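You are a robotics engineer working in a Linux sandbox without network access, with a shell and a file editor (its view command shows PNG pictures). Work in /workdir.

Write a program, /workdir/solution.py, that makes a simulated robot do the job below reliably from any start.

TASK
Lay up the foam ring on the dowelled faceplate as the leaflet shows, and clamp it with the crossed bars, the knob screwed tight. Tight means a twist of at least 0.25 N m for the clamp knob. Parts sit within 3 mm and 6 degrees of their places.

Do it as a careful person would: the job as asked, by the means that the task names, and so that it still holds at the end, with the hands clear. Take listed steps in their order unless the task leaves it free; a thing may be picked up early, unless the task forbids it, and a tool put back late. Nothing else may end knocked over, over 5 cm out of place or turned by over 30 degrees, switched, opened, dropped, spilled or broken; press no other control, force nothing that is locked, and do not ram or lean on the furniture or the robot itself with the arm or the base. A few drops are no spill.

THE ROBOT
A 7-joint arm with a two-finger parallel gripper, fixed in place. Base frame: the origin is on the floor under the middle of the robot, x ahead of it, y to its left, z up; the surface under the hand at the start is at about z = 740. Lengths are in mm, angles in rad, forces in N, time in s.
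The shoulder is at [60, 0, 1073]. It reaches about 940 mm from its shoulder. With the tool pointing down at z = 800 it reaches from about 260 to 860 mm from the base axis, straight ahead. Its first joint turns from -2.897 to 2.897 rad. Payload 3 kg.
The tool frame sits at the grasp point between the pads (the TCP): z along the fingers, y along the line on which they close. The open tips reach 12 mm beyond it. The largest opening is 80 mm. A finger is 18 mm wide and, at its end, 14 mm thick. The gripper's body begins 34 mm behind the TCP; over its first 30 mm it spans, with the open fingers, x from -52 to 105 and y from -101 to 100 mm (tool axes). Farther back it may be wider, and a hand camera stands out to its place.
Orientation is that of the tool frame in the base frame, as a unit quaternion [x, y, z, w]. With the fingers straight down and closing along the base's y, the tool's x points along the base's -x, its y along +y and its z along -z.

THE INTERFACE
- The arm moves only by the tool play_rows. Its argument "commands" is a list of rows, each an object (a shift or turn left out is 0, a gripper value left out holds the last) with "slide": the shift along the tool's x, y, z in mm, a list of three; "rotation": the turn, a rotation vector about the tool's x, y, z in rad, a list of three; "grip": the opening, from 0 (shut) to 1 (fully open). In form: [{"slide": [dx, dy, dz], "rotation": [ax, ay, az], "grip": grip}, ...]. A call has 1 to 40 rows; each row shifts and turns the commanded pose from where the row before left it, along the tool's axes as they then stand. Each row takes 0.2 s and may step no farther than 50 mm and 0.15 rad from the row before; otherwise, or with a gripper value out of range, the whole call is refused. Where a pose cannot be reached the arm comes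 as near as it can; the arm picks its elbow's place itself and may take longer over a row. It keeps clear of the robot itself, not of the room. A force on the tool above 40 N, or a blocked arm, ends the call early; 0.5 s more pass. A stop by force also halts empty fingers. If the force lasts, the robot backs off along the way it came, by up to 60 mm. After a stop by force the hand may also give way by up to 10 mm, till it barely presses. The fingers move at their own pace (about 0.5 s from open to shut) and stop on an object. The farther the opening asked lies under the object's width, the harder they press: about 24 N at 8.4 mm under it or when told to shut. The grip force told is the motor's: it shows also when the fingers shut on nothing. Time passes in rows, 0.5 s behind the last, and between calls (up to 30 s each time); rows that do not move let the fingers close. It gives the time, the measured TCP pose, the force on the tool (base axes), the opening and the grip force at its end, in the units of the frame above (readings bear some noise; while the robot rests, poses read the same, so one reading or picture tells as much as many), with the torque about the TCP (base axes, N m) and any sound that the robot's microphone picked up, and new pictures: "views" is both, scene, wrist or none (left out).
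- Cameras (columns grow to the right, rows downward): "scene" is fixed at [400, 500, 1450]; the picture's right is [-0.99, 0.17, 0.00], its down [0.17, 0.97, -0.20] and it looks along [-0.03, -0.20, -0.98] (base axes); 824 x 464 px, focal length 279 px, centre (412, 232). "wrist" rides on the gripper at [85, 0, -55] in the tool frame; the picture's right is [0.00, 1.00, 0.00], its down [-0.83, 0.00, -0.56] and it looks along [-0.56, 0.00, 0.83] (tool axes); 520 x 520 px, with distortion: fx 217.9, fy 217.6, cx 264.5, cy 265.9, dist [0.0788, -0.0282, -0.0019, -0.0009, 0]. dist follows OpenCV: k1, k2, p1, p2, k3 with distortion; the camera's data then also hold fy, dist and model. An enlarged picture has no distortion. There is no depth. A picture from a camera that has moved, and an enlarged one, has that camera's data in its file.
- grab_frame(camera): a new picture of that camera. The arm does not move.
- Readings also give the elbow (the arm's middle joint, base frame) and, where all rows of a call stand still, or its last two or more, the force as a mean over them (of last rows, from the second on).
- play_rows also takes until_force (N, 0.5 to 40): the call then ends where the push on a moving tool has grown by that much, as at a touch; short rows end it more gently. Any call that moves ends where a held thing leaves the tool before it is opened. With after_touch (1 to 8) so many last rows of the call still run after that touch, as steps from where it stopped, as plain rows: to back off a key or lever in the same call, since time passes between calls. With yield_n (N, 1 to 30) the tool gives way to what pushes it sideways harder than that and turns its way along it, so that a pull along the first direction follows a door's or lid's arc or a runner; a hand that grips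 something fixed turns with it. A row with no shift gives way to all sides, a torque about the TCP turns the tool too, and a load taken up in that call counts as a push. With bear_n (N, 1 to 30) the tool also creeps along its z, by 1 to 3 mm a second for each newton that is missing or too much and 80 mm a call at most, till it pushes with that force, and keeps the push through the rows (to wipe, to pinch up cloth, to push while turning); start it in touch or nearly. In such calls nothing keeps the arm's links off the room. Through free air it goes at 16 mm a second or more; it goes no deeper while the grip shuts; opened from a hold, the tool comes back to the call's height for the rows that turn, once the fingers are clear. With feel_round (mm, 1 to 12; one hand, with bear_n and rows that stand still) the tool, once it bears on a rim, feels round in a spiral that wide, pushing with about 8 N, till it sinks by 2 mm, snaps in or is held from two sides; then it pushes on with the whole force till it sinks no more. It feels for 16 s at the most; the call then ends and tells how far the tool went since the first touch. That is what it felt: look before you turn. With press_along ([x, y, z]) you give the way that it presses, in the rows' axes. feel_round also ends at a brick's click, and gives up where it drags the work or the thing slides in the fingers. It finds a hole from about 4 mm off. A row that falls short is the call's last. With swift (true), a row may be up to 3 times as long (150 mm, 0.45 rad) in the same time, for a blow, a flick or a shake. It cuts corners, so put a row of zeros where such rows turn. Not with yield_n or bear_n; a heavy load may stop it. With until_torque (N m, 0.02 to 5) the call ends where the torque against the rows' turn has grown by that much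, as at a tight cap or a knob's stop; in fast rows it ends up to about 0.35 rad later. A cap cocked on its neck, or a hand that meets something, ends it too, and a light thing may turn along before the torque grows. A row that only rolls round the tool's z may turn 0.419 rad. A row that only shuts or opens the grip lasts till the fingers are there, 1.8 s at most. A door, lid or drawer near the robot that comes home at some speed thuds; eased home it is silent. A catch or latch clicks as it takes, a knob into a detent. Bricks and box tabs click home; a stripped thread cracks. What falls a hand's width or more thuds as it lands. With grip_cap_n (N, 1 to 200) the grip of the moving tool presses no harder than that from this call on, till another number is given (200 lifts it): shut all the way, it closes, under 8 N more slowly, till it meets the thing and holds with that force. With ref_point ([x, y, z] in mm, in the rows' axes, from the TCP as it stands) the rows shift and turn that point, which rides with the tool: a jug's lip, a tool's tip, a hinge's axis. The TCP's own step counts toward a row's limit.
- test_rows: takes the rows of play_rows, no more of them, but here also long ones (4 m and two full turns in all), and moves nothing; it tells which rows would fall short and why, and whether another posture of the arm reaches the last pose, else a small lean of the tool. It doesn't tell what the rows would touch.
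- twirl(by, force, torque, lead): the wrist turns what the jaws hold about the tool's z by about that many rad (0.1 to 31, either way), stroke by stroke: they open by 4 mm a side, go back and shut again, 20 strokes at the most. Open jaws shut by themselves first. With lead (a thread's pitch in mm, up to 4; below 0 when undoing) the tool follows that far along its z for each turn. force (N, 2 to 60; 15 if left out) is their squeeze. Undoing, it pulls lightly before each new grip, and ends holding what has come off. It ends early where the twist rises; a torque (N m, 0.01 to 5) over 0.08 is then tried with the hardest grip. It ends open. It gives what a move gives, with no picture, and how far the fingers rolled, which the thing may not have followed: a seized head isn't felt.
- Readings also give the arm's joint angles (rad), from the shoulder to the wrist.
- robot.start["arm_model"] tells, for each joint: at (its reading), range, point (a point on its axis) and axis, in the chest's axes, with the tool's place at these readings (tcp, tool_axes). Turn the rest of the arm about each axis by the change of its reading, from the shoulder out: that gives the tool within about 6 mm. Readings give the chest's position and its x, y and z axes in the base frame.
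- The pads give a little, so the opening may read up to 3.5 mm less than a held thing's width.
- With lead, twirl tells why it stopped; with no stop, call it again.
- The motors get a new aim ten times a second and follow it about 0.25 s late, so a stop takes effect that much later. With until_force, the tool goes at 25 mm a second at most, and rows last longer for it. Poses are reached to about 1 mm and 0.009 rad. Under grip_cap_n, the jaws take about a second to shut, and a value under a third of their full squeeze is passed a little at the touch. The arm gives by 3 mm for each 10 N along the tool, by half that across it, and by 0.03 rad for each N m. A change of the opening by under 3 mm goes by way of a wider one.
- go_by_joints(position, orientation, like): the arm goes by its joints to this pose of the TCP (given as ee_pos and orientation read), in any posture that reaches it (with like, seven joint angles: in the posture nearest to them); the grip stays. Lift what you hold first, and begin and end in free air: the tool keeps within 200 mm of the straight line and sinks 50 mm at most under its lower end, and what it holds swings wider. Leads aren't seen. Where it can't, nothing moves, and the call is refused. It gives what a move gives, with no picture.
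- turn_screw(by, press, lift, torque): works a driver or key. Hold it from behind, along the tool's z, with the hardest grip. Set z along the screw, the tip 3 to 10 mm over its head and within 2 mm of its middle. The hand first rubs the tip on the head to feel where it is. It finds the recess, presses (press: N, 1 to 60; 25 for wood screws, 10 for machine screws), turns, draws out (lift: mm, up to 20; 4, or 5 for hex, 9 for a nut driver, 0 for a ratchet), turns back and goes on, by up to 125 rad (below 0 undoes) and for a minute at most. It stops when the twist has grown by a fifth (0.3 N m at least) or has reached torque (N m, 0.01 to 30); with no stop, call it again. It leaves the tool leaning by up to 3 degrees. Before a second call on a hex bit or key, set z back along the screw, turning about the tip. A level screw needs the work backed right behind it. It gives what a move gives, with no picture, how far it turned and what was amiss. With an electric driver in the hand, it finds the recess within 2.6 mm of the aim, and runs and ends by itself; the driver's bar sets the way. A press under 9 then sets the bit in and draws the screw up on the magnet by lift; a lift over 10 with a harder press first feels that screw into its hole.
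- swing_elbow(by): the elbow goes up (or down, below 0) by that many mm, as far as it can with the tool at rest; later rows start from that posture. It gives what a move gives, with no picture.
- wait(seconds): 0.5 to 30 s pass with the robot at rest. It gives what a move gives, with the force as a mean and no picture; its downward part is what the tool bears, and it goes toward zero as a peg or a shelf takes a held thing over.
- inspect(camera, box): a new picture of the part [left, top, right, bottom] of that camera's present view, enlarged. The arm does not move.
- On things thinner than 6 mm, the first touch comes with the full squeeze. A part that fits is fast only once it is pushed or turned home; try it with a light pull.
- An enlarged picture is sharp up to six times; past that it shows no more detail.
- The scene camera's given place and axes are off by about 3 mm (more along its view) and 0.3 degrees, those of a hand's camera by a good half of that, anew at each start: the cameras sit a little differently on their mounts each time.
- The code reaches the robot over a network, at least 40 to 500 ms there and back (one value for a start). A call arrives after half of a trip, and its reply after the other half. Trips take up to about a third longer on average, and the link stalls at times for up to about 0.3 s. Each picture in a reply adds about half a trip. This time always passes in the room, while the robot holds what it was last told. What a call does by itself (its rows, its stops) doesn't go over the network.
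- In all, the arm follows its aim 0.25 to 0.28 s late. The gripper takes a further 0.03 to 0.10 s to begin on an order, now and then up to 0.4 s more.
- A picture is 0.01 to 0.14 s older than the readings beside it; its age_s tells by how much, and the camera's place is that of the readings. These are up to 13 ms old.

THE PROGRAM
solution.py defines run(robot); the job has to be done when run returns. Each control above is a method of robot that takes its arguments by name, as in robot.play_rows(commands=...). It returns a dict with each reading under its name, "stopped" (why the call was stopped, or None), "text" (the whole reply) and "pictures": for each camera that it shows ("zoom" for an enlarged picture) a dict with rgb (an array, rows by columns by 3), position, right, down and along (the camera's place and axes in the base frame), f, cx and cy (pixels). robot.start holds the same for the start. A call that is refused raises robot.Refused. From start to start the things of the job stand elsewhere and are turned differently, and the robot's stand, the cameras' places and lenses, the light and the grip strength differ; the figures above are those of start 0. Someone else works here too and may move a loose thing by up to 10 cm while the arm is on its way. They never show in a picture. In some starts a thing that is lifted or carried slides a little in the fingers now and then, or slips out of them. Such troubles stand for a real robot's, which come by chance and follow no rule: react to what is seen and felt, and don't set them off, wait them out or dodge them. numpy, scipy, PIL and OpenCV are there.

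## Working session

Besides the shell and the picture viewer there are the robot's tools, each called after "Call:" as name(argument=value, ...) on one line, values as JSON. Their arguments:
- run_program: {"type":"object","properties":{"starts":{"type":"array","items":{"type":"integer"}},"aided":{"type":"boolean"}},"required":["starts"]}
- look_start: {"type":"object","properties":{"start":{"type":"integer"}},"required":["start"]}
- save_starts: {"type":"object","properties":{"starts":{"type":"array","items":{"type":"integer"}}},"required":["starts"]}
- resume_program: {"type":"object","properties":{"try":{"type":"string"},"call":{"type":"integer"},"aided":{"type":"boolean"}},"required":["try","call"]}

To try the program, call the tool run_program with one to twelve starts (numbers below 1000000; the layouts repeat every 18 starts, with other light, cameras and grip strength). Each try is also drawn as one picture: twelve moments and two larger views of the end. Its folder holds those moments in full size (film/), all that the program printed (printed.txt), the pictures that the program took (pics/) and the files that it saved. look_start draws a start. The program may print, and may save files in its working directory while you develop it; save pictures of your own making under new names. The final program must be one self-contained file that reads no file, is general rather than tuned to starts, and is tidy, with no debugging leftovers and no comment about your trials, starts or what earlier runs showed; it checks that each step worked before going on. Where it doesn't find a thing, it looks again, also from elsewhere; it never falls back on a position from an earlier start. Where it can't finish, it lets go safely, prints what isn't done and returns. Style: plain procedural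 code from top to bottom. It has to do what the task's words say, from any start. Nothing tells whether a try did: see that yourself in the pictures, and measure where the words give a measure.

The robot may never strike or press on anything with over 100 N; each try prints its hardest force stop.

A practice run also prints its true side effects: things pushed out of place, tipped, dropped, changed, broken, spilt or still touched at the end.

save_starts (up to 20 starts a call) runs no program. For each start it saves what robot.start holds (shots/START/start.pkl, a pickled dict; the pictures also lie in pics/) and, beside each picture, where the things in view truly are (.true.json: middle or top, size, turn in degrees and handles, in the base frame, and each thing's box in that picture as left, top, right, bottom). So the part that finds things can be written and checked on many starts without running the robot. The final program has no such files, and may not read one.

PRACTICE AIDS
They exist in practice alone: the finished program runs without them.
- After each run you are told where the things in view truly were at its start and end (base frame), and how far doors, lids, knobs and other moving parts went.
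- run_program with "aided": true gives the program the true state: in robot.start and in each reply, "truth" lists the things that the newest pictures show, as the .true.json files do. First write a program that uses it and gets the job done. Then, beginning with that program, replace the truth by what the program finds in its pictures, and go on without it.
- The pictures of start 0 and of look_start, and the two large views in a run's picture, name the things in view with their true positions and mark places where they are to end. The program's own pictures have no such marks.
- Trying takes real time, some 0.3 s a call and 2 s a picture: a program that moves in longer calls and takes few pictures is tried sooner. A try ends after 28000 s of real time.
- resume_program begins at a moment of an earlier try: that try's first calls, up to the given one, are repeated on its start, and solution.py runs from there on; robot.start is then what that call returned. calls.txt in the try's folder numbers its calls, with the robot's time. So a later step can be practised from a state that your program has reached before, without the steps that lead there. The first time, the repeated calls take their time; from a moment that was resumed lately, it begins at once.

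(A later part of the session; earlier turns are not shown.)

Call:
run_program(starts=[14], aided=true)

```text
start 14: the program ran to its end; ended at 7 s after 11 calls; force stops 0; side effects: none; picture: runs/003_start14/film.png
truly, at the start (base frame, mm): green foam segment middle [332.0, 441.0, 752.0], turned 8.0 degrees; green foam segment middle [635.0, 586.0, 752.0], turned 14.0 degrees; green foam segment middle [372.0, -192.0, 752.0], turned 172.0 degrees; green foam segment middle [523.0, 77.0, 752.0], turned -179.0 degrees; cream foam segment middle [349.0, 541.0, 752.0], turned 2.0 degrees; cream foam segment middle [442.0, 790.0, 752.0], turned 11.0 degrees; cream foam segment middle [346.0, 71.0, 752.0], turned -167.0 degrees; cream foam segment middle [535.0, -10.0, 752.0], turned 179.0 degrees; pink foam segment middle [346.0, 625.0, 752.0], turned 4.0 degrees; pink foam segment middle [545.0, 476.0, 752.0], turned -9.0 degrees; pink foam segment middle [357.0, -31.0, 752.0], turned -172.0 degrees; pink foam segment middle [598.0, -104.0, 752.0], turned 169.0 degrees; centre prop middle [674.0, 1.0, 777.0], turned 117.0 degrees; plain clamp bar middle [474.0, 694.0, 750.0], turned -1.0 degrees; blue clamp bar middle [598.0, -241.0, 750.0], turned -148.0 degrees; thick washer middle [602.0, 201.0, 745.0], turned -126.0 degrees
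truly, at the end (base frame, mm): green foam segment middle [332.0, 441.0, 752.0], turned 8.0 degrees; green foam segment middle [635.0, 586.0, 752.0], turned 14.0 degrees; green foam segment middle [372.0, -192.0, 752.0], turned 172.0 degrees; green foam segment middle [523.0, 77.0, 752.0], turned -179.0 degrees; cream foam segment middle [349.0, 541.0, 752.0], turned 2.0 degrees; cream foam segment middle [442.0, 790.0, 752.0], turned 11.0 degrees; cream foam segment middle [346.0, 71.0, 752.0], turned -167.0 degrees; cream foam segment middle [535.0, -10.0, 752.0], turned 179.0 degrees; pink foam segment middle [346.0, 625.0, 752.0], turned 4.0 degrees; pink foam segment middle [545.0, 476.0, 752.0], turned -9.0 degrees; pink foam segment middle [357.0, -31.0, 752.0], turned -172.0 degrees; pink foam segment middle [598.0, -104.0, 752.0], turned 169.0 degrees; centre prop middle [674.0, 1.0, 777.0], turned 117.0 degrees; plain clamp bar middle [474.0, 694.0, 750.0], turned -1.0 degrees; blue clamp bar middle [598.0, -241.0, 750.0], turned -148.0 degrees; thick washer middle [602.0, 201.0, 745.0], turned -126.0 degrees
e': [142.0, 56.0, 25.0], 'yaw': -9.0, 'tilt': 0, 'foot_top_z': [740.0, 765.0]}, {'name': 'pink foam segment', 'centre': [357.0, -31.0, 752.0], 'size': [142.0, 56.0, 25.0], 'yaw': -172.0, 'tilt': 0, 'foot_top_z': [740.0, 765.0]}, {'name': 'pink foam segment', 'centre': [598.0, -104.0, 752.0], 'size': [142.0, 56.0, 25.0], 'yaw': 169.0, 'tilt': 0, 'foot_top_z': [740.0, 765.0]}, {'name': 'centre prop', 'centre': [674.0, 1.0, 777.0], 'size': [34.0, 34.0, 75.0], 'yaw': 117.0, 'tilt': 0, 'foot_top_z': [740.0, 815.0]}, {'name': 'plain clamp bar', 'centre': [474.0, 694.0, 750.0], 'size': [200.0, 34.0, 20.0], 'yaw': -1.0, 'tilt': 0, 'foot_top_z': [740.0, 760.0]},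 {'name': 'blue clamp bar', 'centre': [598.0, -241.0, 750.0], 'size': [200.0, 34.0, 20.0], 'yaw': -148.0, 'tilt': 0, 'foot_top_z': [740.0, 760.0]}, {'name': 'thick washer', 'centre': [602.0, 201.0, 745.0], 'size': [32.0, 32.0, 10.0], 'yaw': -126.0, 'tilt': 0, 'foot_top_z': [740.0, 750.0]}]
2.73 times; it has an f, cx and cy of its own
t: 2.3
ee_pos: [600.5, 230.7, 999.3]
orientation: [0.002, 0.989, 0.0, 0.15]
force: [-0.4, 0.8, 0.3]
ft_torque: [0.0, 0.0, -0.01]
opening: 79.9
grip_force: 0.1
joint angles: [0.166, 0.099, 0.251, 2.232, -0.278, 0.552, 0.635]
elbow: [168.0, 37.8, 1380.8]
joints allow a turn about the tool's z of: [1.396, -4.363]
chest position: [-0.0, 0.0, 1072.8]
chest axes: [[1.0, 0.0001, 0.0], [-0.0001, 1.0, 0.0], [0.0, 0.0, 1.0]]
1.35 times; it has an f, cx and cy of its own
3.09 times; it has an f, cx and cy of its own
3.09 times; it has an f, cx and cy of its own
3.17 times; it has an f, cx and cy of its own
3.14 times; it has an f, cx and cy of its own
t: 4.5
ee_pos: [429.0, 258.6, 961.5]
orientation: [-0.001, 1.0, -0.002, 0.0]
force: [-0.6, -0.1, 0.1]
ft_torque: [0.04, 0.03, 0.04]
opening: 79.9
grip_force: 0.0
joint angles: [0.269, -0.131, 0.347, 2.524, 0.059, 0.744, 0.565]
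elbow: [87.7, 37.1, 1396.8]
joints allow a turn about the tool's z of: [1.571, -4.189]
chest position: [-0.0, 0.0, 1072.8]
chest axes: [[1.0, 0.0, -0.0001], [0.0, 1.0, 0.0], [0.0001, 0.0, 1.0]]
t: 6.4
ee_pos: [450.7, 260.1, 949.0]
orientation: [0.001, 0.955, 0.003, -0.298]
force: [1.0, -0.4, -1.0]
ft_torque: [0.04, 0.03, -0.01]
opening: 79.9
grip_force: 0.1
joint angles: [0.213, 0.246, 0.279, 2.066, 0.218, 1.381, 0.401]
elbow: [203.0, 59.1, 1360.2]
joints allow a turn about the tool's z of: [1.745, -5.061]
chest position: [0.2, -0.1, 1072.8]
chest axes: [[1.0, 0.0, -0.0001], [0.0, 1.0, 0.0001], [0.0001, -0.0001, 1.0]]
```

```bash
cd /workdir; ls -R runs/003_start14; cat runs/003_start14/calls.txt; python3 -c "
from PIL import Image
import glob
for f in sorted(glob.glob('runs/003_start14/pics/*.png')): print(f, Image.open(f).size)
"
```

```text
runs/003_start14:
calls.txt
film
film.png
log.pkl
pics
printed.txt
solution.py

runs/003_start14/film:
00_0s.png
01_0s.png
02_0s.png
03_6s.png
04_6s.png
05_6s.png
06_6s.png
07_6s.png
08_6s.png
09_7s.png
10_7s.png
11_7s.png

runs/003_start14/pics:
000_scene.json
000_scene.png
000_wrist.json
000_wrist.png
001_zoom.json
001_zoom.png
002_wrist.json
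002_wrist.png
003_zoom.json
003_zoom.png
004_zoom.json
004_zoom.png
005_zoom.json
005_zoom.png
006_zoom.json
006_zoom.png
007_zoom.json
007_zoom.png
008_wrist.json
008_wrist.png
009_zoom.json
009_zoom.png
010_wrist.json
010_wrist.png
012_zoom.json
012_zoom.png
1 0.1 s inspect
2 2.3 s play_rows
3 2.4 s inspect
4 2.4 s inspect
5 2.5 s inspect
6 2.6 s inspect
7 2.7 s inspect
8 4.5 s play_rows
9 4.6 s inspect
10 6.4 s play_rows
11 6.5 s inspect
runs/003_start14/pics/000_scene.png (824, 464)
runs/003_start14/pics/000_wrist.png (520, 520)
runs/003_start14/pics/001_zoom.png (824, 464)
runs/003_start14/pics/002_wrist.png (520, 520)
runs/003_start14/pics/003_zoom.png (520, 520)
runs/003_start14/pics/004_zoom.png (520, 520)
runs/003_start14/pics/005_zoom.png (520, 520)
runs/003_start14/pics/006_zoom.png (520, 520)
runs/003_start14/pics/007_zoom.png (520, 520)
runs/003_start14/pics/008_wrist.png (520, 520)
runs/003_start14/pics/009_zoom.png (520, 520)
runs/003_start14/pics/010_wrist.png (520, 520)
runs/003_start14/pics/012_zoom.png (520, 520)
```

View /workdir/runs/003_start14/film.png

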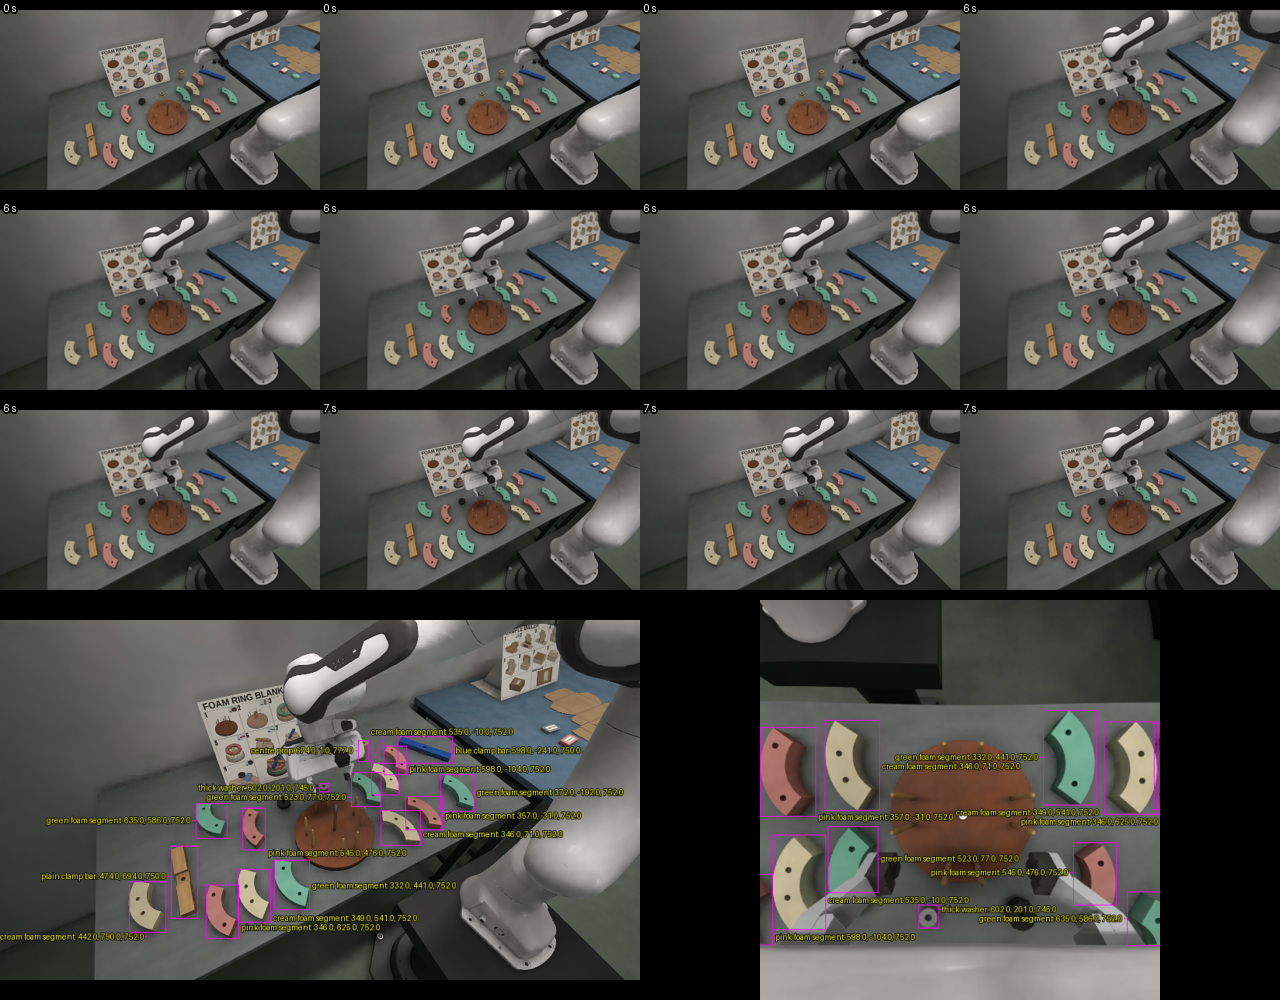

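```bash
cd /workdir; cat > tile.py <<'EOF'
import sys
from PIL import Image
out=sys.argv[1]; n=int(sys.argv[2]); fs=sys.argv[3:]
ims=[]
for f in fs:
    rot=0
    if f.endswith('@r'): f=f[:-2]; rot=180
    ims.append(Image.open(f).convert('RGB').rotate(rot))
w=max(i.size[0] for i in ims); h=max(i.size[1] for i in ims)
W=Image.new('RGB',(w*n,h*((len(ims)+n-1)//n)))
for j,i in enumerate(ims): W.paste(i,((j%n)*w,(j//n)*h))
W.save(out)
EOF
P=runs/003_start14/pics; python3 tile.py pics/a.png 3 $P/002_wrist.png@r $P/007_zoom.png@r $P/006_zoom.png@r $P/003_zoom.png@r $P/005_zoom.png@r $P/004_zoom.png@r; python3 tile.py pics/b.png 2 $P/008_wrist.png $P/009_zoom.png $P/010_wrist.png $P/012_zoom.png
```

```text
(no output)
```

View /workdir/pics/a.png

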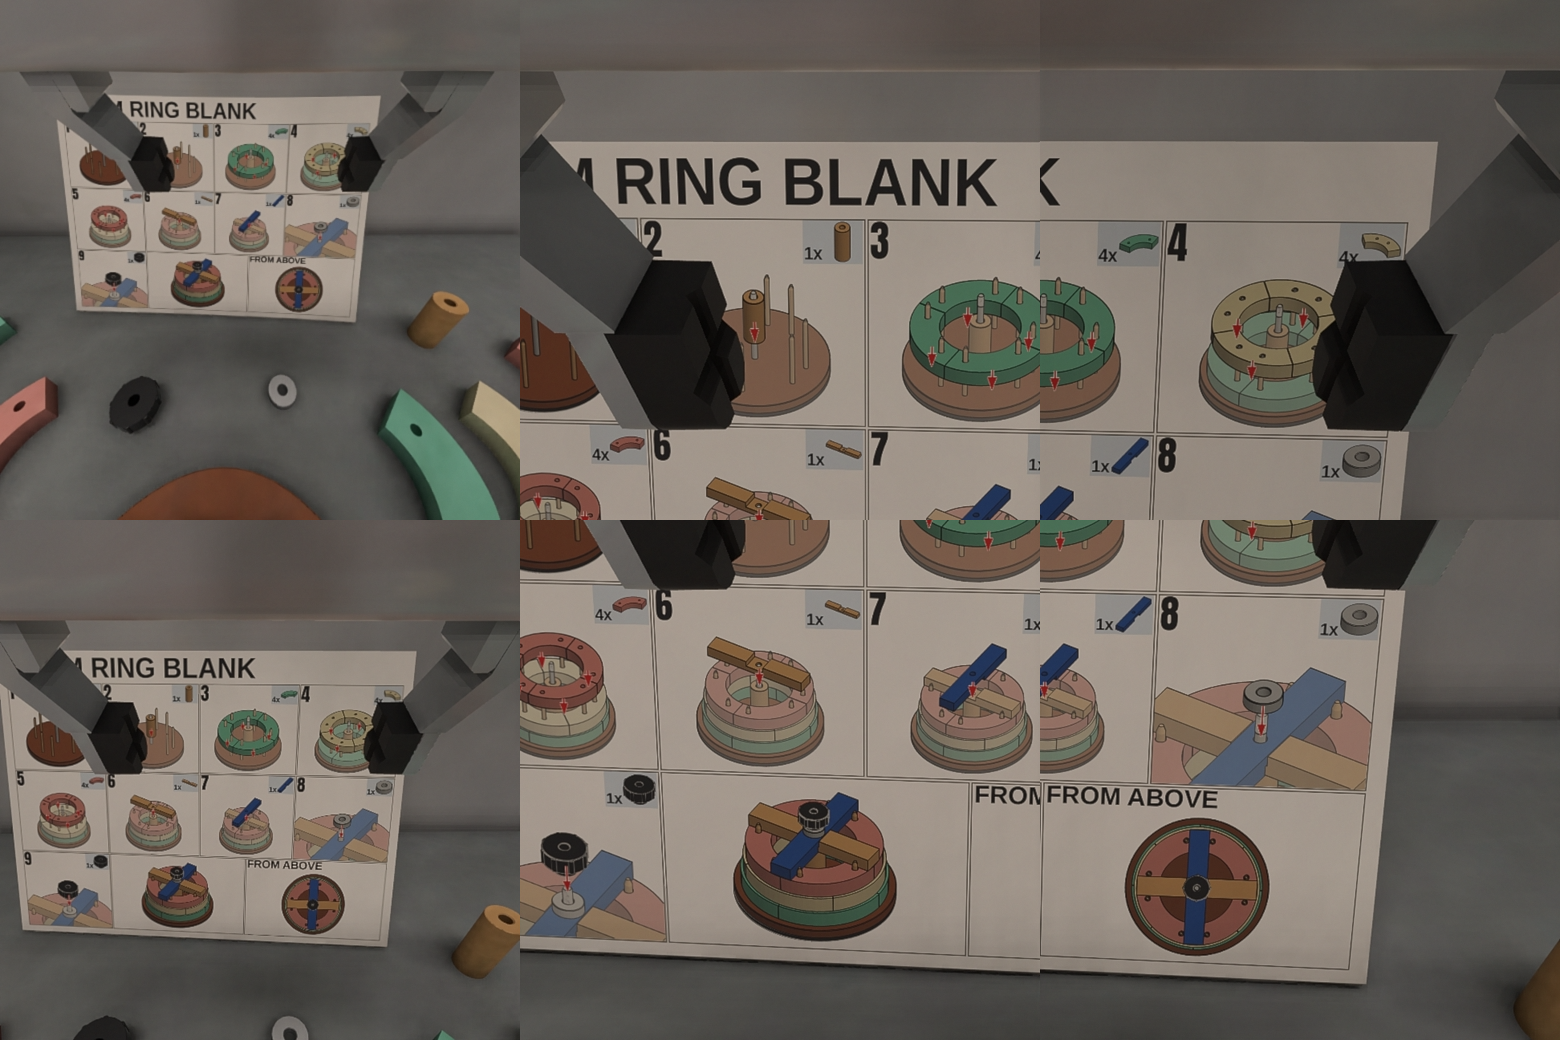

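View /workdir/pics/b.png

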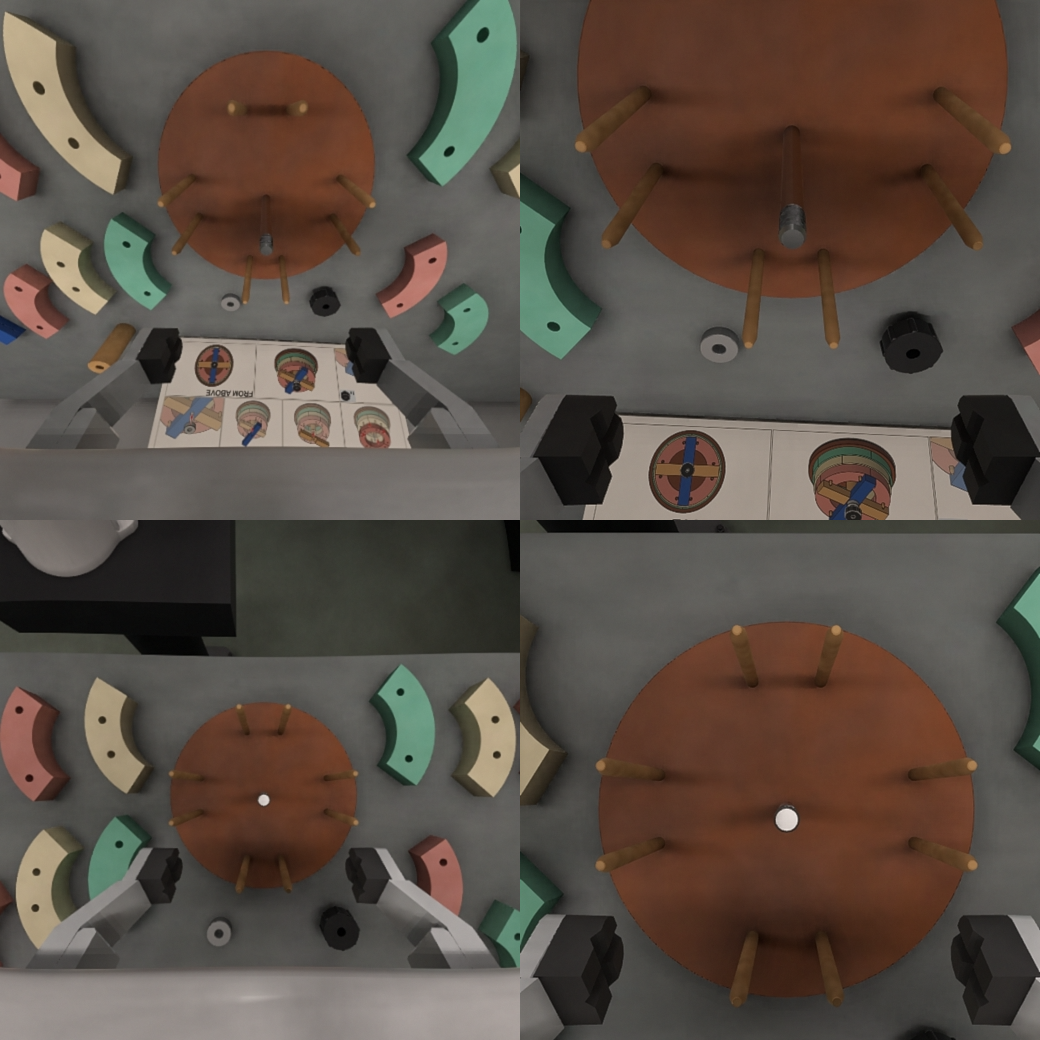

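View /workdir/runs/003_start14/pics/001_zoom.png

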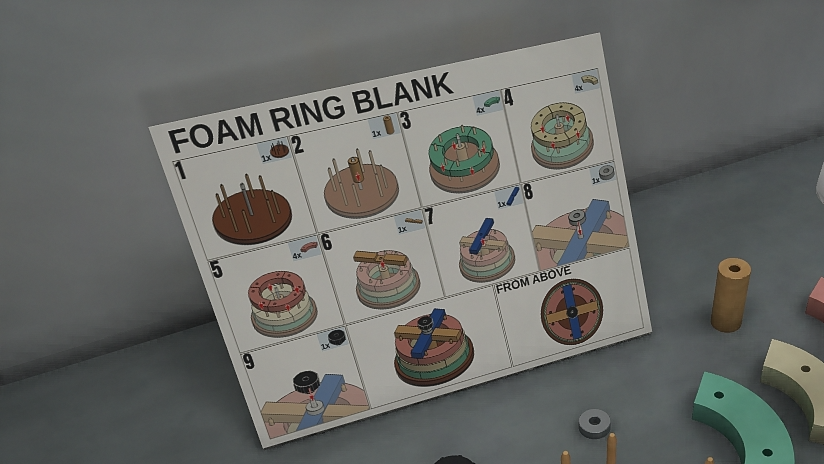

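```bash
cd /workdir; cat > truth.py <<'EOF'
import json,pickle,numpy as np
def things(i):
    t={}
    for c in ['scene','wrist']:
        for th in json.load(open(f'/workdir/shots/{i}/pics/000_{c}.true.json'))['things']:
            t[(th['name'],tuple(th.get('centre',[])))]=th
    return list(t.values())
EOF
python3 -c "
from truth import *
for i in range(18):
    d=pickle.load(open(f'shots/{i}/start.pkl','rb'))
    s=[]
    rs=[]
    for th in things(i):
        c=np.array(th['centre'][:2])-[60,0]; r=np.hypot(*c); a=np.degrees(np.arctan2(c[1],c[0]))
        rs.append(r)
        if r>735 or r<290: s.append('%s r=%.0f az=%.0f rel=%.0f'%(th['name'][:5],r,a,(th['yaw']-a+180)%360-180))
    print(i,d['arm_model']['point'][0],'min %.0f'%min(rs),'; '.join(s))
"
```

```text
0 [60.0, 0.0, 0.0] min 309 cream r=814 az=52 rel=-65; plain r=863 az=66 rel=118
1 [60.0, 0.0, 0.0] min 475 green r=773 az=75 rel=-34; cream r=795 az=84 rel=164; pink  r=746 az=9 rel=34; centr r=767 az=56 rel=8; plain r=774 az=100 rel=-171
2 [60.0, 0.0, 0.0] min 357 green r=742 az=-4 rel=-42; cream r=787 az=2 rel=138; pink  r=863 az=17 rel=123; plain r=794 az=10 rel=-54
3 [60.0, 0.0, 0.0] min 249 cream r=787 az=57 rel=-59; cream r=289 az=28 rel=158; pink  r=867 az=71 rel=-69; pink  r=249 az=4 rel=154; plain r=836 az=60 rel=-61
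4 [60.0, 0.0, 0.0] min 342 green r=803 az=43 rel=-30; cream r=883 az=48 rel=-52; pink  r=749 az=58 rel=-53; plain r=811 az=64 rel=130
5 [60.0, 0.0, 0.0] min 336 cream r=835 az=45 rel=-39; pink  r=830 az=61 rel=138
6 [60.0, 0.0, 0.0] min 287 green r=843 az=10 rel=152; cream r=287 az=-49 rel=-161
7 [60.0, 0.0, 0.0] min 250 green r=762 az=46 rel=-62; cream r=840 az=56 rel=-66; cream r=280 az=16 rel=164; pink  r=250 az=-2 rel=4; plain r=848 az=69 rel=117
8 [60.0, 0.0, 0.0] min 266 green r=770 az=49 rel=-45; green r=288 az=-29 rel=143; cream r=850 az=53 rel=-51; pink  r=266 az=4 rel=-174; plain r=881 az=63 rel=-76
9 [60.0, 0.0, 0.0] min 473 cream r=754 az=65 rel=163; cream r=757 az=14 rel=-142; pink  r=817 az=8 rel=-123; centr r=745 az=39 rel=-163; blue  r=861 az=-3 rel=76; thick r=764 az=50 rel=-14
10 [60.0, 0.0, 0.0] min 497 cream r=743 az=74 rel=-31; centr r=805 az=64 rel=19; plain r=741 az=88 rel=7; blue  r=832 az=10 rel=-15
11 [60.0, 0.0, 0.0] min 319 cream r=786 az=3 rel=-54; plain r=846 az=11 rel=96
12 [60.0, 0.0, 0.0] min 328 green r=744 az=-46 rel=-42; cream r=805 az=-42 rel=-50; pink  r=866 az=-28 rel=-58; centr r=740 az=-61 rel=-125; plain r=830 az=-35 rel=-53
13 [60.0, 0.0, 0.0] min 434 pink  r=786 az=93 rel=-46; pink  r=753 az=17 rel=33; centr r=793 az=70 rel=18
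14 [60.0, 0.0, 0.0] min 295 green r=821 az=46 rel=-32; cream r=878 az=64 rel=-53; plain r=808 az=59 rel=-60
15 [60.0, 0.0, 0.0] min 266 cream r=829 az=50 rel=-67; pink  r=266 az=-5 rel=180; plain r=777 az=65 rel=116
16 [60.0, 0.0, 0.0] min 308 green r=757 az=5 rel=-49; cream r=835 az=9 rel=-54; plain r=877 az=16 rel=-80
17 [60.0, 0.0, 0.0] min 414 cream r=758 az=73 rel=79; pink  r=754 az=11 rel=-159; blue  r=745 az=-2 rel=40; thick r=759 az=63 rel=149
```

```bash
cd /workdir; cat > devlib.py <<'EOF'
import numpy as np, pickle
from scipy.spatial.transform import Rotation as Rot
class S: pass
def setup(robot):
    S.robot = robot; S.r = robot.start; S.log = []
    S.p = np.array(S.r['ee_pos'], float); S.R = Rot.from_quat(S.r['orientation'])
def meas():
    return np.array(S.r['ee_pos'], float), Rot.from_quat(S.r['orientation'])
def resync():
    S.p, S.R = meas()
def down(yaw, pitch=0.0):
    return Rot.from_euler('z', yaw) * Rot.from_quat([0, 1, 0, 0]) * Rot.from_euler('y', pitch)
def show(tag=''):
    r = S.r; p, R = meas()
    print(tag, 't', r['t'], 'pos', p, 'err', np.round(p - S.p, 1), np.round((R * S.R.inv()).as_rotvec(), 4), 'F', r['force'], 'T', r['ft_torque'], 'op', r['opening'], r['grip_force'], r['stopped'])
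def rows_to(p, R, step=40, turn=0.14):
    p0, R0 = S.p, S.R
    p = np.array(p, float)
    rv = (R0.inv() * R).as_rotvec()
    n = int(max(1, np.ceil(np.linalg.norm(p - p0) / step), np.ceil(np.linalg.norm(rv) / turn)))
    rows = []
    for i in range(n):
        Ri = R0 * Rot.from_rotvec(rv * i / n)
        rows.append({'slide': Ri.inv().apply((p - p0) / n).tolist(), 'rotation': (rv / n).tolist()})
    return rows
def move(p, R=None, grip=None, step=40, still=1, **kw):
    R = S.R if R is None else R
    rows = rows_to(p, R, step) + [{'slide': [0, 0, 0]}] * still
    if grip is not None: rows[0]['grip'] = grip
    S.r = S.robot.play_rows(commands=rows, **kw)
    S.p = np.array(p, float); S.R = R
    show('move')
    if S.r['stopped']:
        print(S.r['text']); resync()
    S.log.append(S.r)
    return S.r
def grip(g, **kw):
    S.r = S.robot.play_rows(commands=[{'grip': g}], **kw); show('grip'); S.log.append(S.r)
def zoom(box, cam='wrist'):
    r = S.robot.inspect(camera=cam, box=[int(b) for b in box]); r['pose'] = meas(); S.log.append(r); return r
def cam_pose():
    p, R = meas()
    return p + R.apply([85, 0, -55]), R.apply([[0, 1, 0], [-0.8267, 0, -0.5627], [-0.5627, 0, 0.8267]])
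def zoom_at(P, half):
    c, A = cam_pose(); q = A @ (np.array(P, float) - c)
    u, v = 264.5 + 218 * q[0] / q[2], 266 + 218 * q[1] / q[2]
    h = max(43, half * 218 / q[2])
    return zoom([max(0, u - h), max(0, v - h), min(520, u + h), min(520, v + h)])
def view(P, dist, yaw, pitch):
    R = down(yaw, pitch)
    c = np.array(P, float) - R.apply([-0.5627, 0, 0.8267]) * dist
    move(c - R.apply([85, 0, -55]), R)
def save():
    pickle.dump(S.log, open('log.pkl', 'wb'))
EOF
cat devlib.py > solution.py; cat >> solution.py <<'EOF'
def run(robot):
    setup(robot)
    C = np.array([432, 260, 760.])
    move([480, 100, 1000], down(0))
    for i in range(2): move(S.p)
    for i in range(4): move(S.p + [0.5, 0, 0])
    for i in range(4): move(S.p + [-0.5, 0, 0])
    for i in range(4): move(S.p + [0, 0.5, 0])
    for i in range(4): move(S.p + [0, -0.5, 0])
    for i in range(3): move(S.p + [0, 0, -1])
    move(S.p, still=8)
    for yaw, pitch in [(0, 0.6), (0, 0.0), (1.57, 0.0), (2.9, 0.0), (1.57,0.6), (0,0.3), (-1.4, 0.0)]:
        view(C + [0, 0, 60], 290, yaw, pitch)
        print(S.r['text'])
        zoom_at(C + [0, 0, 50], 135)
        zoom_at(C + [0, 0, 110], 30)
    for P in ([332, 441, 765], [349, 541, 765], [346, 625, 765], [474, 694, 760], [598, -241, 760], [674, 1, 815], [602, 201, 750], [600, 365, 760]):
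        P = np.array(P, float)
        yaw = np.arctan2(P[1], P[0] - 60)
        view(P, 260, yaw, 0.3 if np.hypot(*P[:2]) < 700 else 0.0); zoom_at(P, 110 if P[2] in (765, 760) and P[0] != 600 else 40)
        view(P, 260, yaw, -0.3); zoom_at(P, 110 if P[2] in (765, 760) and P[0] != 600 else 40)
        move(S.p + [0, 0, 60])
    save()
EOF
```

```text
(no output)
```

Call:
run_program(starts=[14])

```text
start 14: the program ran to its end; ended at 91 s after 84 calls; force stops 0; side effects: none; picture: runs/004_start14/film.png
truly, at the start (base frame, mm): green foam segment middle [332.0, 441.0, 752.0], turned 8.0 degrees; green foam segment middle [635.0, 586.0, 752.0], turned 14.0 degrees; green foam segment middle [372.0, -192.0, 752.0], turned 172.0 degrees; green foam segment middle [523.0, 77.0, 752.0], turned -179.0 degrees; cream foam segment middle [349.0, 541.0, 752.0], turned 2.0 degrees; cream foam segment middle [442.0, 790.0, 752.0], turned 11.0 degrees; cream foam segment middle [346.0, 71.0, 752.0], turned -167.0 degrees; cream foam segment middle [535.0, -10.0, 752.0], turned 179.0 degrees; pink foam segment middle [346.0, 625.0, 752.0], turned 4.0 degrees; pink foam segment middle [545.0, 476.0, 752.0], turned -9.0 degrees; pink foam segment middle [357.0, -31.0, 752.0], turned -172.0 degrees; pink foam segment middle [598.0, -104.0, 752.0], turned 169.0 degrees; centre prop middle [674.0, 1.0, 777.0], turned 117.0 degrees; plain clamp bar middle [474.0, 694.0, 750.0], turned -1.0 degrees; blue clamp bar middle [598.0, -241.0, 750.0], turned -148.0 degrees; thick washer middle [602.0, 201.0, 745.0], turned -126.0 degrees
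truly, at the end (base frame, mm): green foam segment middle [332.0, 441.0, 752.0], turned 8.0 degrees; green foam segment middle [635.0, 586.0, 752.0], turned 14.0 degrees; green foam segment middle [372.0, -192.0, 752.0], turned 172.0 degrees; green foam segment middle [523.0, 77.0, 752.0], turned -179.0 degrees; cream foam segment middle [349.0, 541.0, 752.0], turned 2.0 degrees; cream foam segment middle [442.0, 790.0, 752.0], turned 11.0 degrees; cream foam segment middle [346.0, 71.0, 752.0], turned -167.0 degrees; cream foam segment middle [535.0, -10.0, 752.0], turned 179.0 degrees; pink foam segment middle [346.0, 625.0, 752.0], turned 4.0 degrees; pink foam segment middle [545.0, 476.0, 752.0], turned -9.0 degrees; pink foam segment middle [357.0, -31.0, 752.0], turned -172.0 degrees; pink foam segment middle [598.0, -104.0, 752.0], turned 169.0 degrees; plain clamp bar middle [474.0, 694.0, 750.0], turned -1.0 degrees; blue clamp bar middle [598.0, -241.0, 750.0], turned -148.0 degrees; thick washer middle [602.0, 201.0, 745.0], turned -126.0 degrees; clamp knob middle [589.0, 355.0, 754.0], turned -175.0 degrees
11 -0.0017  0.0016] F [-0.3, 0.6, 0.0] T [0.02, -0.03, -0.03] op 79.9 0.0 None
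move t 61.9 pos [301.6 529.3 900.1] err [-0.4  0.5  0.4] [-0.0029 -0.0028  0.0035] F [0.3, 0.3, -0.2] T [0.0, 0.04, 0.02] op 79.9 0.1 None
move t 63.1 pos [300.9 528.1 959.7] err [-1.1 -0.7  0. ] [-0.004  -0.0012  0.0037] F [-0.8, -0.5, 0.7] T [0.02, -0.02, 0.0] op 79.9 0.0 None
move t 64.9 pos [441.8 640.9 920.7] err [-0.8 -0.5  0.8] [ 0.001  -0.0017  0.0009] F [-0.1, 0.0, 0.8] T [0.02, 0.01, 0.0] op 79.9 0.1 None
move t 66.3 pos [418.7 603.2 894.9] err [-1.1  0.1  0.2] [ 0.0012 -0.0023  0.0047] F [-0.4, -0.6, 0.6] T [0.03, 0.02, 0.01] op 79.9 0.1 None
move t 67.5 pos [419.2 603.9 954.4] err [-0.6  0.8 -0.3] [-0.0002 -0.0005  0.0055] F [0.2, -0.1, 0.4] T [0.01, 0.0, -0.01] op 79.9 0.1 None
move t 72.7 pos [ 587.9 -235.2  931.3] err [0.2 1.2 0.4] [-0.0023  0.0002  0.0017] F [-0.3, 0.3, 0.6] T [-0.02, -0.01, -0.03] op 79.9 0.0 None
move t 74.5 pos [ 499.9 -197.2  895.5] err [-1.5  0.5  0.8] [ 0.001  -0.006   0.0019] F [0.3, -0.5, -0.1] T [0.01, -0.02, -0.01] op 79.9 0.0 None
move t 75.8 pos [ 500.8 -197.6  955.3] err [-0.6  0.1  0.6] [ 0.0014 -0.004   0.0018] F [-0.8, -0.2, 0.5] T [-0.03, -0.04, 0.01] op 79.9 0.0 None
move t 77.9 pos [662.6   1.8 986.2] err [-0.1  0.8  0.3] [-0.      0.001  -0.0016] F [0.7, 0.5, 0.5] T [-0.01, -0.01, 0.03] op 79.9 0.1 None
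move t 79.8 pos [5.678e+02 9.000e-01 9.496e+02] err [-0.4  0.1 -0.1] [-0.0006  0.0009  0.0023] F [-0.6, 0.1, -0.3] T [0.01, 0.0, -0.02] op 79.9 0.2 None
move t 81.0 pos [ 567.3    1.8 1010.7] err [-0.9  1.   1. ] [-0.0006 -0.001   0.0023] F [-0.4, -0.4, 0.1] T [0.01, 0.0, 0.03] op 79.9 0.1 None
move t 83.0 pos [590.2 196.9 920.2] err [-1.2 -0.2 -0.7] [ 0.0042  0.0003 -0.0042] F [0.3, 0.0, -0.3] T [0.03, 0.03, -0.02] op 79.9 0.0 None
move t 84.8 pos [503.8 164.2 884.9] err [ 1.  -0.   0.2] [ 0.0034 -0.0033  0.0031] F [0.4, 0.9, -0.1] T [0.06, 0.03, -0.02] op 79.9 0.1 None
move t 86.2 pos [502.7 164.2 946.2] err [-0.1 -0.   1.5] [ 0.005  -0.001   0.0034] F [0.2, 1.0, 0.2] T [-0.03, -0.02, 0.03] op 79.9 0.0 None
move t 88.0 pos [548.5 331.9 920.6] err [-0.7  1.2  0.7] [ 0.0012 -0.0038  0.0004] F [-0.7, 0.1, -0.3] T [-0.01, -0.04, 0.0] op 79.9 0.1 None
move t 89.4 pos [511.7 305.7 895. ] err [-0.6 -0.   0.3] [ 0.0022 -0.0059  0.0009] F [0.8, 0.6, -1.1] T [-0.01, 0.02, -0.02] op 79.9 0.1 None
move t 90.6 pos [511.2 305.9 955.2] err [-1.1  0.2  0.5] [-0.0003 -0.0046  0.0007] F [0.0, 0.5, -0.8] T [0.01, -0.04, -0.02] op 79.9 0.0 None
```

```bash
cd /workdir; head -32 runs/004_start14/printed.txt | cut -c1-110; grep -n "allow\|joint ang" runs/004_start14/printed.txt; ls runs/004_start14/pics/*.png | wc -l; P=runs/004_start14/pics; fs=($(ls $P/*zoom.png)); python3 tile.py pics/a.png 3 ${fs[@]:0:4} ${fs[@]:12:2};  python3 tile.py pics/b.png 3 ${fs[@]:20:2} ${fs[@]:22:2} ${fs[@]:24:5}
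```

```text
move t 1.6 pos [479.6 101.3 999.4] err [-0.4  1.3 -0.6] [0. 0. 0.] F [-0.1, -0.4, 0.2] T [-0.02, 0.04, 0.01] o
move t 2.6 pos [479.6 101.  999.5] err [-0.4  1.  -0.5] [0. 0. 0.] F [0.7, -0.4, 0.3] T [0.0, 0.02, -0.01] op 
move t 3.5 pos [479.6 101.  999.5] err [-0.4  1.  -0.5] [0. 0. 0.] F [-0.3, -0.2, -0.7] T [0.0, 0.01, 0.04] op
move t 4.5 pos [479.6 101.  999.5] err [-0.9  1.  -0.5] [0. 0. 0.] F [1.1, -0.3, 0.2] T [0.0, 0.01, 0.01] op 7
move t 5.5 pos [480.6 100.6 999.3] err [-0.4  0.6 -0.7] [0. 0. 0.] F [-0.2, 1.5, 0.3] T [-0.01, 0.02, 0.03] op
move t 6.5 pos [481.5 100.1 999.4] err [ 0.   0.1 -0.6] [0. 0. 0.] F [0.5, -0.7, 1.4] T [0.0, 0.03, -0.02] op 
move t 7.4 pos [481.5 100.2 999.5] err [-0.5  0.2 -0.5] [0. 0. 0.] F [0.3, -0.5, 0.7] T [0.0, 0.0, 0.03] op 79
move t 8.4 pos [481.5 100.2 999.5] err [ 0.   0.2 -0.5] [0. 0. 0.] F [0.0, 0.0, 0.9] T [0.03, -0.02, -0.01] op
move t 9.3 pos [481.5 100.2 999.5] err [ 0.5  0.2 -0.5] [0. 0. 0.] F [0.5, -0.2, 0.5] T [0.03, -0.01, 0.0] op 
move t 10.3 pos [ 480.3  100.7 1000.6] err [-0.2  0.7  0.6] [0. 0. 0.] F [0.4, -0.6, -0.4] T [0.0, 0.0, -0.01]
move t 11.3 pos [480.2 100.3 999.8] err [ 0.2  0.3 -0.2] [0. 0. 0.] F [-0.3, -0.1, -0.9] T [0.03, 0.01, 0.0] o
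move t 12.2 pos [480.1 100.3 999.8] err [ 0.1 -0.2 -0.2] [0. 0. 0.] F [-0.1, 0.0, 0.3] T [-0.01, 0.01, -0.01] 
move t 13.2 pos [479.5 100.8 999.9] err [-0.5 -0.2 -0.1] [0. 0. 0.] F [1.0, -0.7, -0.2] T [0.01, 0.01, -0.02] 
move t 14.1 pos [479.5 101.7 999.9] err [-0.5  0.2 -0.1] [0. 0. 0.] F [-0.7, 0.4, 0.2] T [-0.01, -0.01, 0.02] 
move t 15.1 pos [ 479.5  101.7 1000. ] err [-0.5 -0.3  0. ] [0. 0. 0.] F [0.2, -0.3, 0.3] T [0.02, 0.02, -0.01
move t 16.1 pos [ 479.5  101.7 1000. ] err [-0.5  0.2  0. ] [0. 0. 0.] F [-0.2, -0.5, 0.0] T [-0.03, 0.01, -0.
move t 17.0 pos [ 479.5  101.7 1000. ] err [-0.5  0.7  0. ] [0. 0. 0.] F [0.5, 0.4, -1.1] T [-0.03, 0.02, 0.0]
move t 18.0 pos [480.4 100.2 999.8] err [ 0.4 -0.3 -0.2] [0. 0. 0.] F [-0.2, 0.1, 0.5] T [0.01, 0.05, -0.02] o
move t 18.9 pos [479.9  99.3 999.9] err [-0.1 -0.7 -0.1] [0. 0. 0.] F [-0.1, 0.6, 1.4] T [0.0, 0.01, 0.03] op 
move t 19.9 pos [479.8  99.4 998.8] err [-0.2 -0.6 -0.2] [0. 0. 0.] F [-0.1, 0.6, 0.7] T [0.02, -0.01, -0.03] 
move t 20.9 pos [479.7  99.3 997.8] err [-0.3 -0.7 -0.2] [0. 0. 0.] F [0.6, 0.3, -0.8] T [0.03, 0.0, -0.01] op
move t 21.8 pos [479.9  99.3 996.8] err [-0.1 -0.7 -0.2] [0. 0. 0.] F [0.2, -0.3, 0.1] T [-0.03, 0.01, 0.01] o
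move t 24.2 pos [479.9  99.3 996.9] err [-0.1 -0.7 -0.1] [0. 0. 0.] F [0.3, -0.2, -1.0] T [0.0, -0.02, 0.01] o
move t 25.9 pos [ 471.7  259.2 1016.5] err [-0.1 -0.8 -0.1] [-0.0063 -0.0033 -0.0001] F [-0.1, -0.1, 0.5] T [0
t: 25.9
ee_pos: [471.7, 259.2, 1016.5]
orientation: [0.001, 0.956, -0.003, -0.294]
force: [-0.1, -0.1, 0.5]
ft_torque: [0.0, -0.01, -0.02]
opening: 79.9
grip_force: 0.0
joint angles: [0.213, 0.208, 0.262, 1.929, 0.206, 1.555, 0.424]
32:joint angles: [0.213, 0.208, 0.262, 1.929, 0.206, 1.555, 0.424]
34:joints allow a turn about the tool's z of: [1.571, -5.061]
45:joint angles: [0.328, -0.415, 0.398, 2.655, 0.204, 0.887, 0.567]
47:joints allow a turn about the tool's z of: [1.92, -5.061]
58:joint angles: [0.45, -0.314, 0.007, 2.59, 0.0, 0.869, -1.115]
60:joints allow a turn about the tool's z of: [4.014, -3.316]
71:joint angles: [0.571, -0.033, -0.077, 2.29, -0.002, 0.89, -2.407]
73:joints allow a turn about the tool's z of: [4.363, -1.222]
84:joint angles: [0.7, 0.112, 0.141, 2.063, -0.405, 1.45, -0.579]
86:joints allow a turn about the tool's z of: [2.618, -2.967]
97:joint angles: [0.55, -0.124, 0.024, 2.318, 0.175, 1.206, 0.496]
99:joints allow a turn about the tool's z of: [1.571, -4.189]
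110:joint angles: [-0.78, -0.728, 1.412, 2.288, 0.801, 1.148, 1.58]
112:joints allow a turn about the tool's z of: [0.698, -5.76]
32
```

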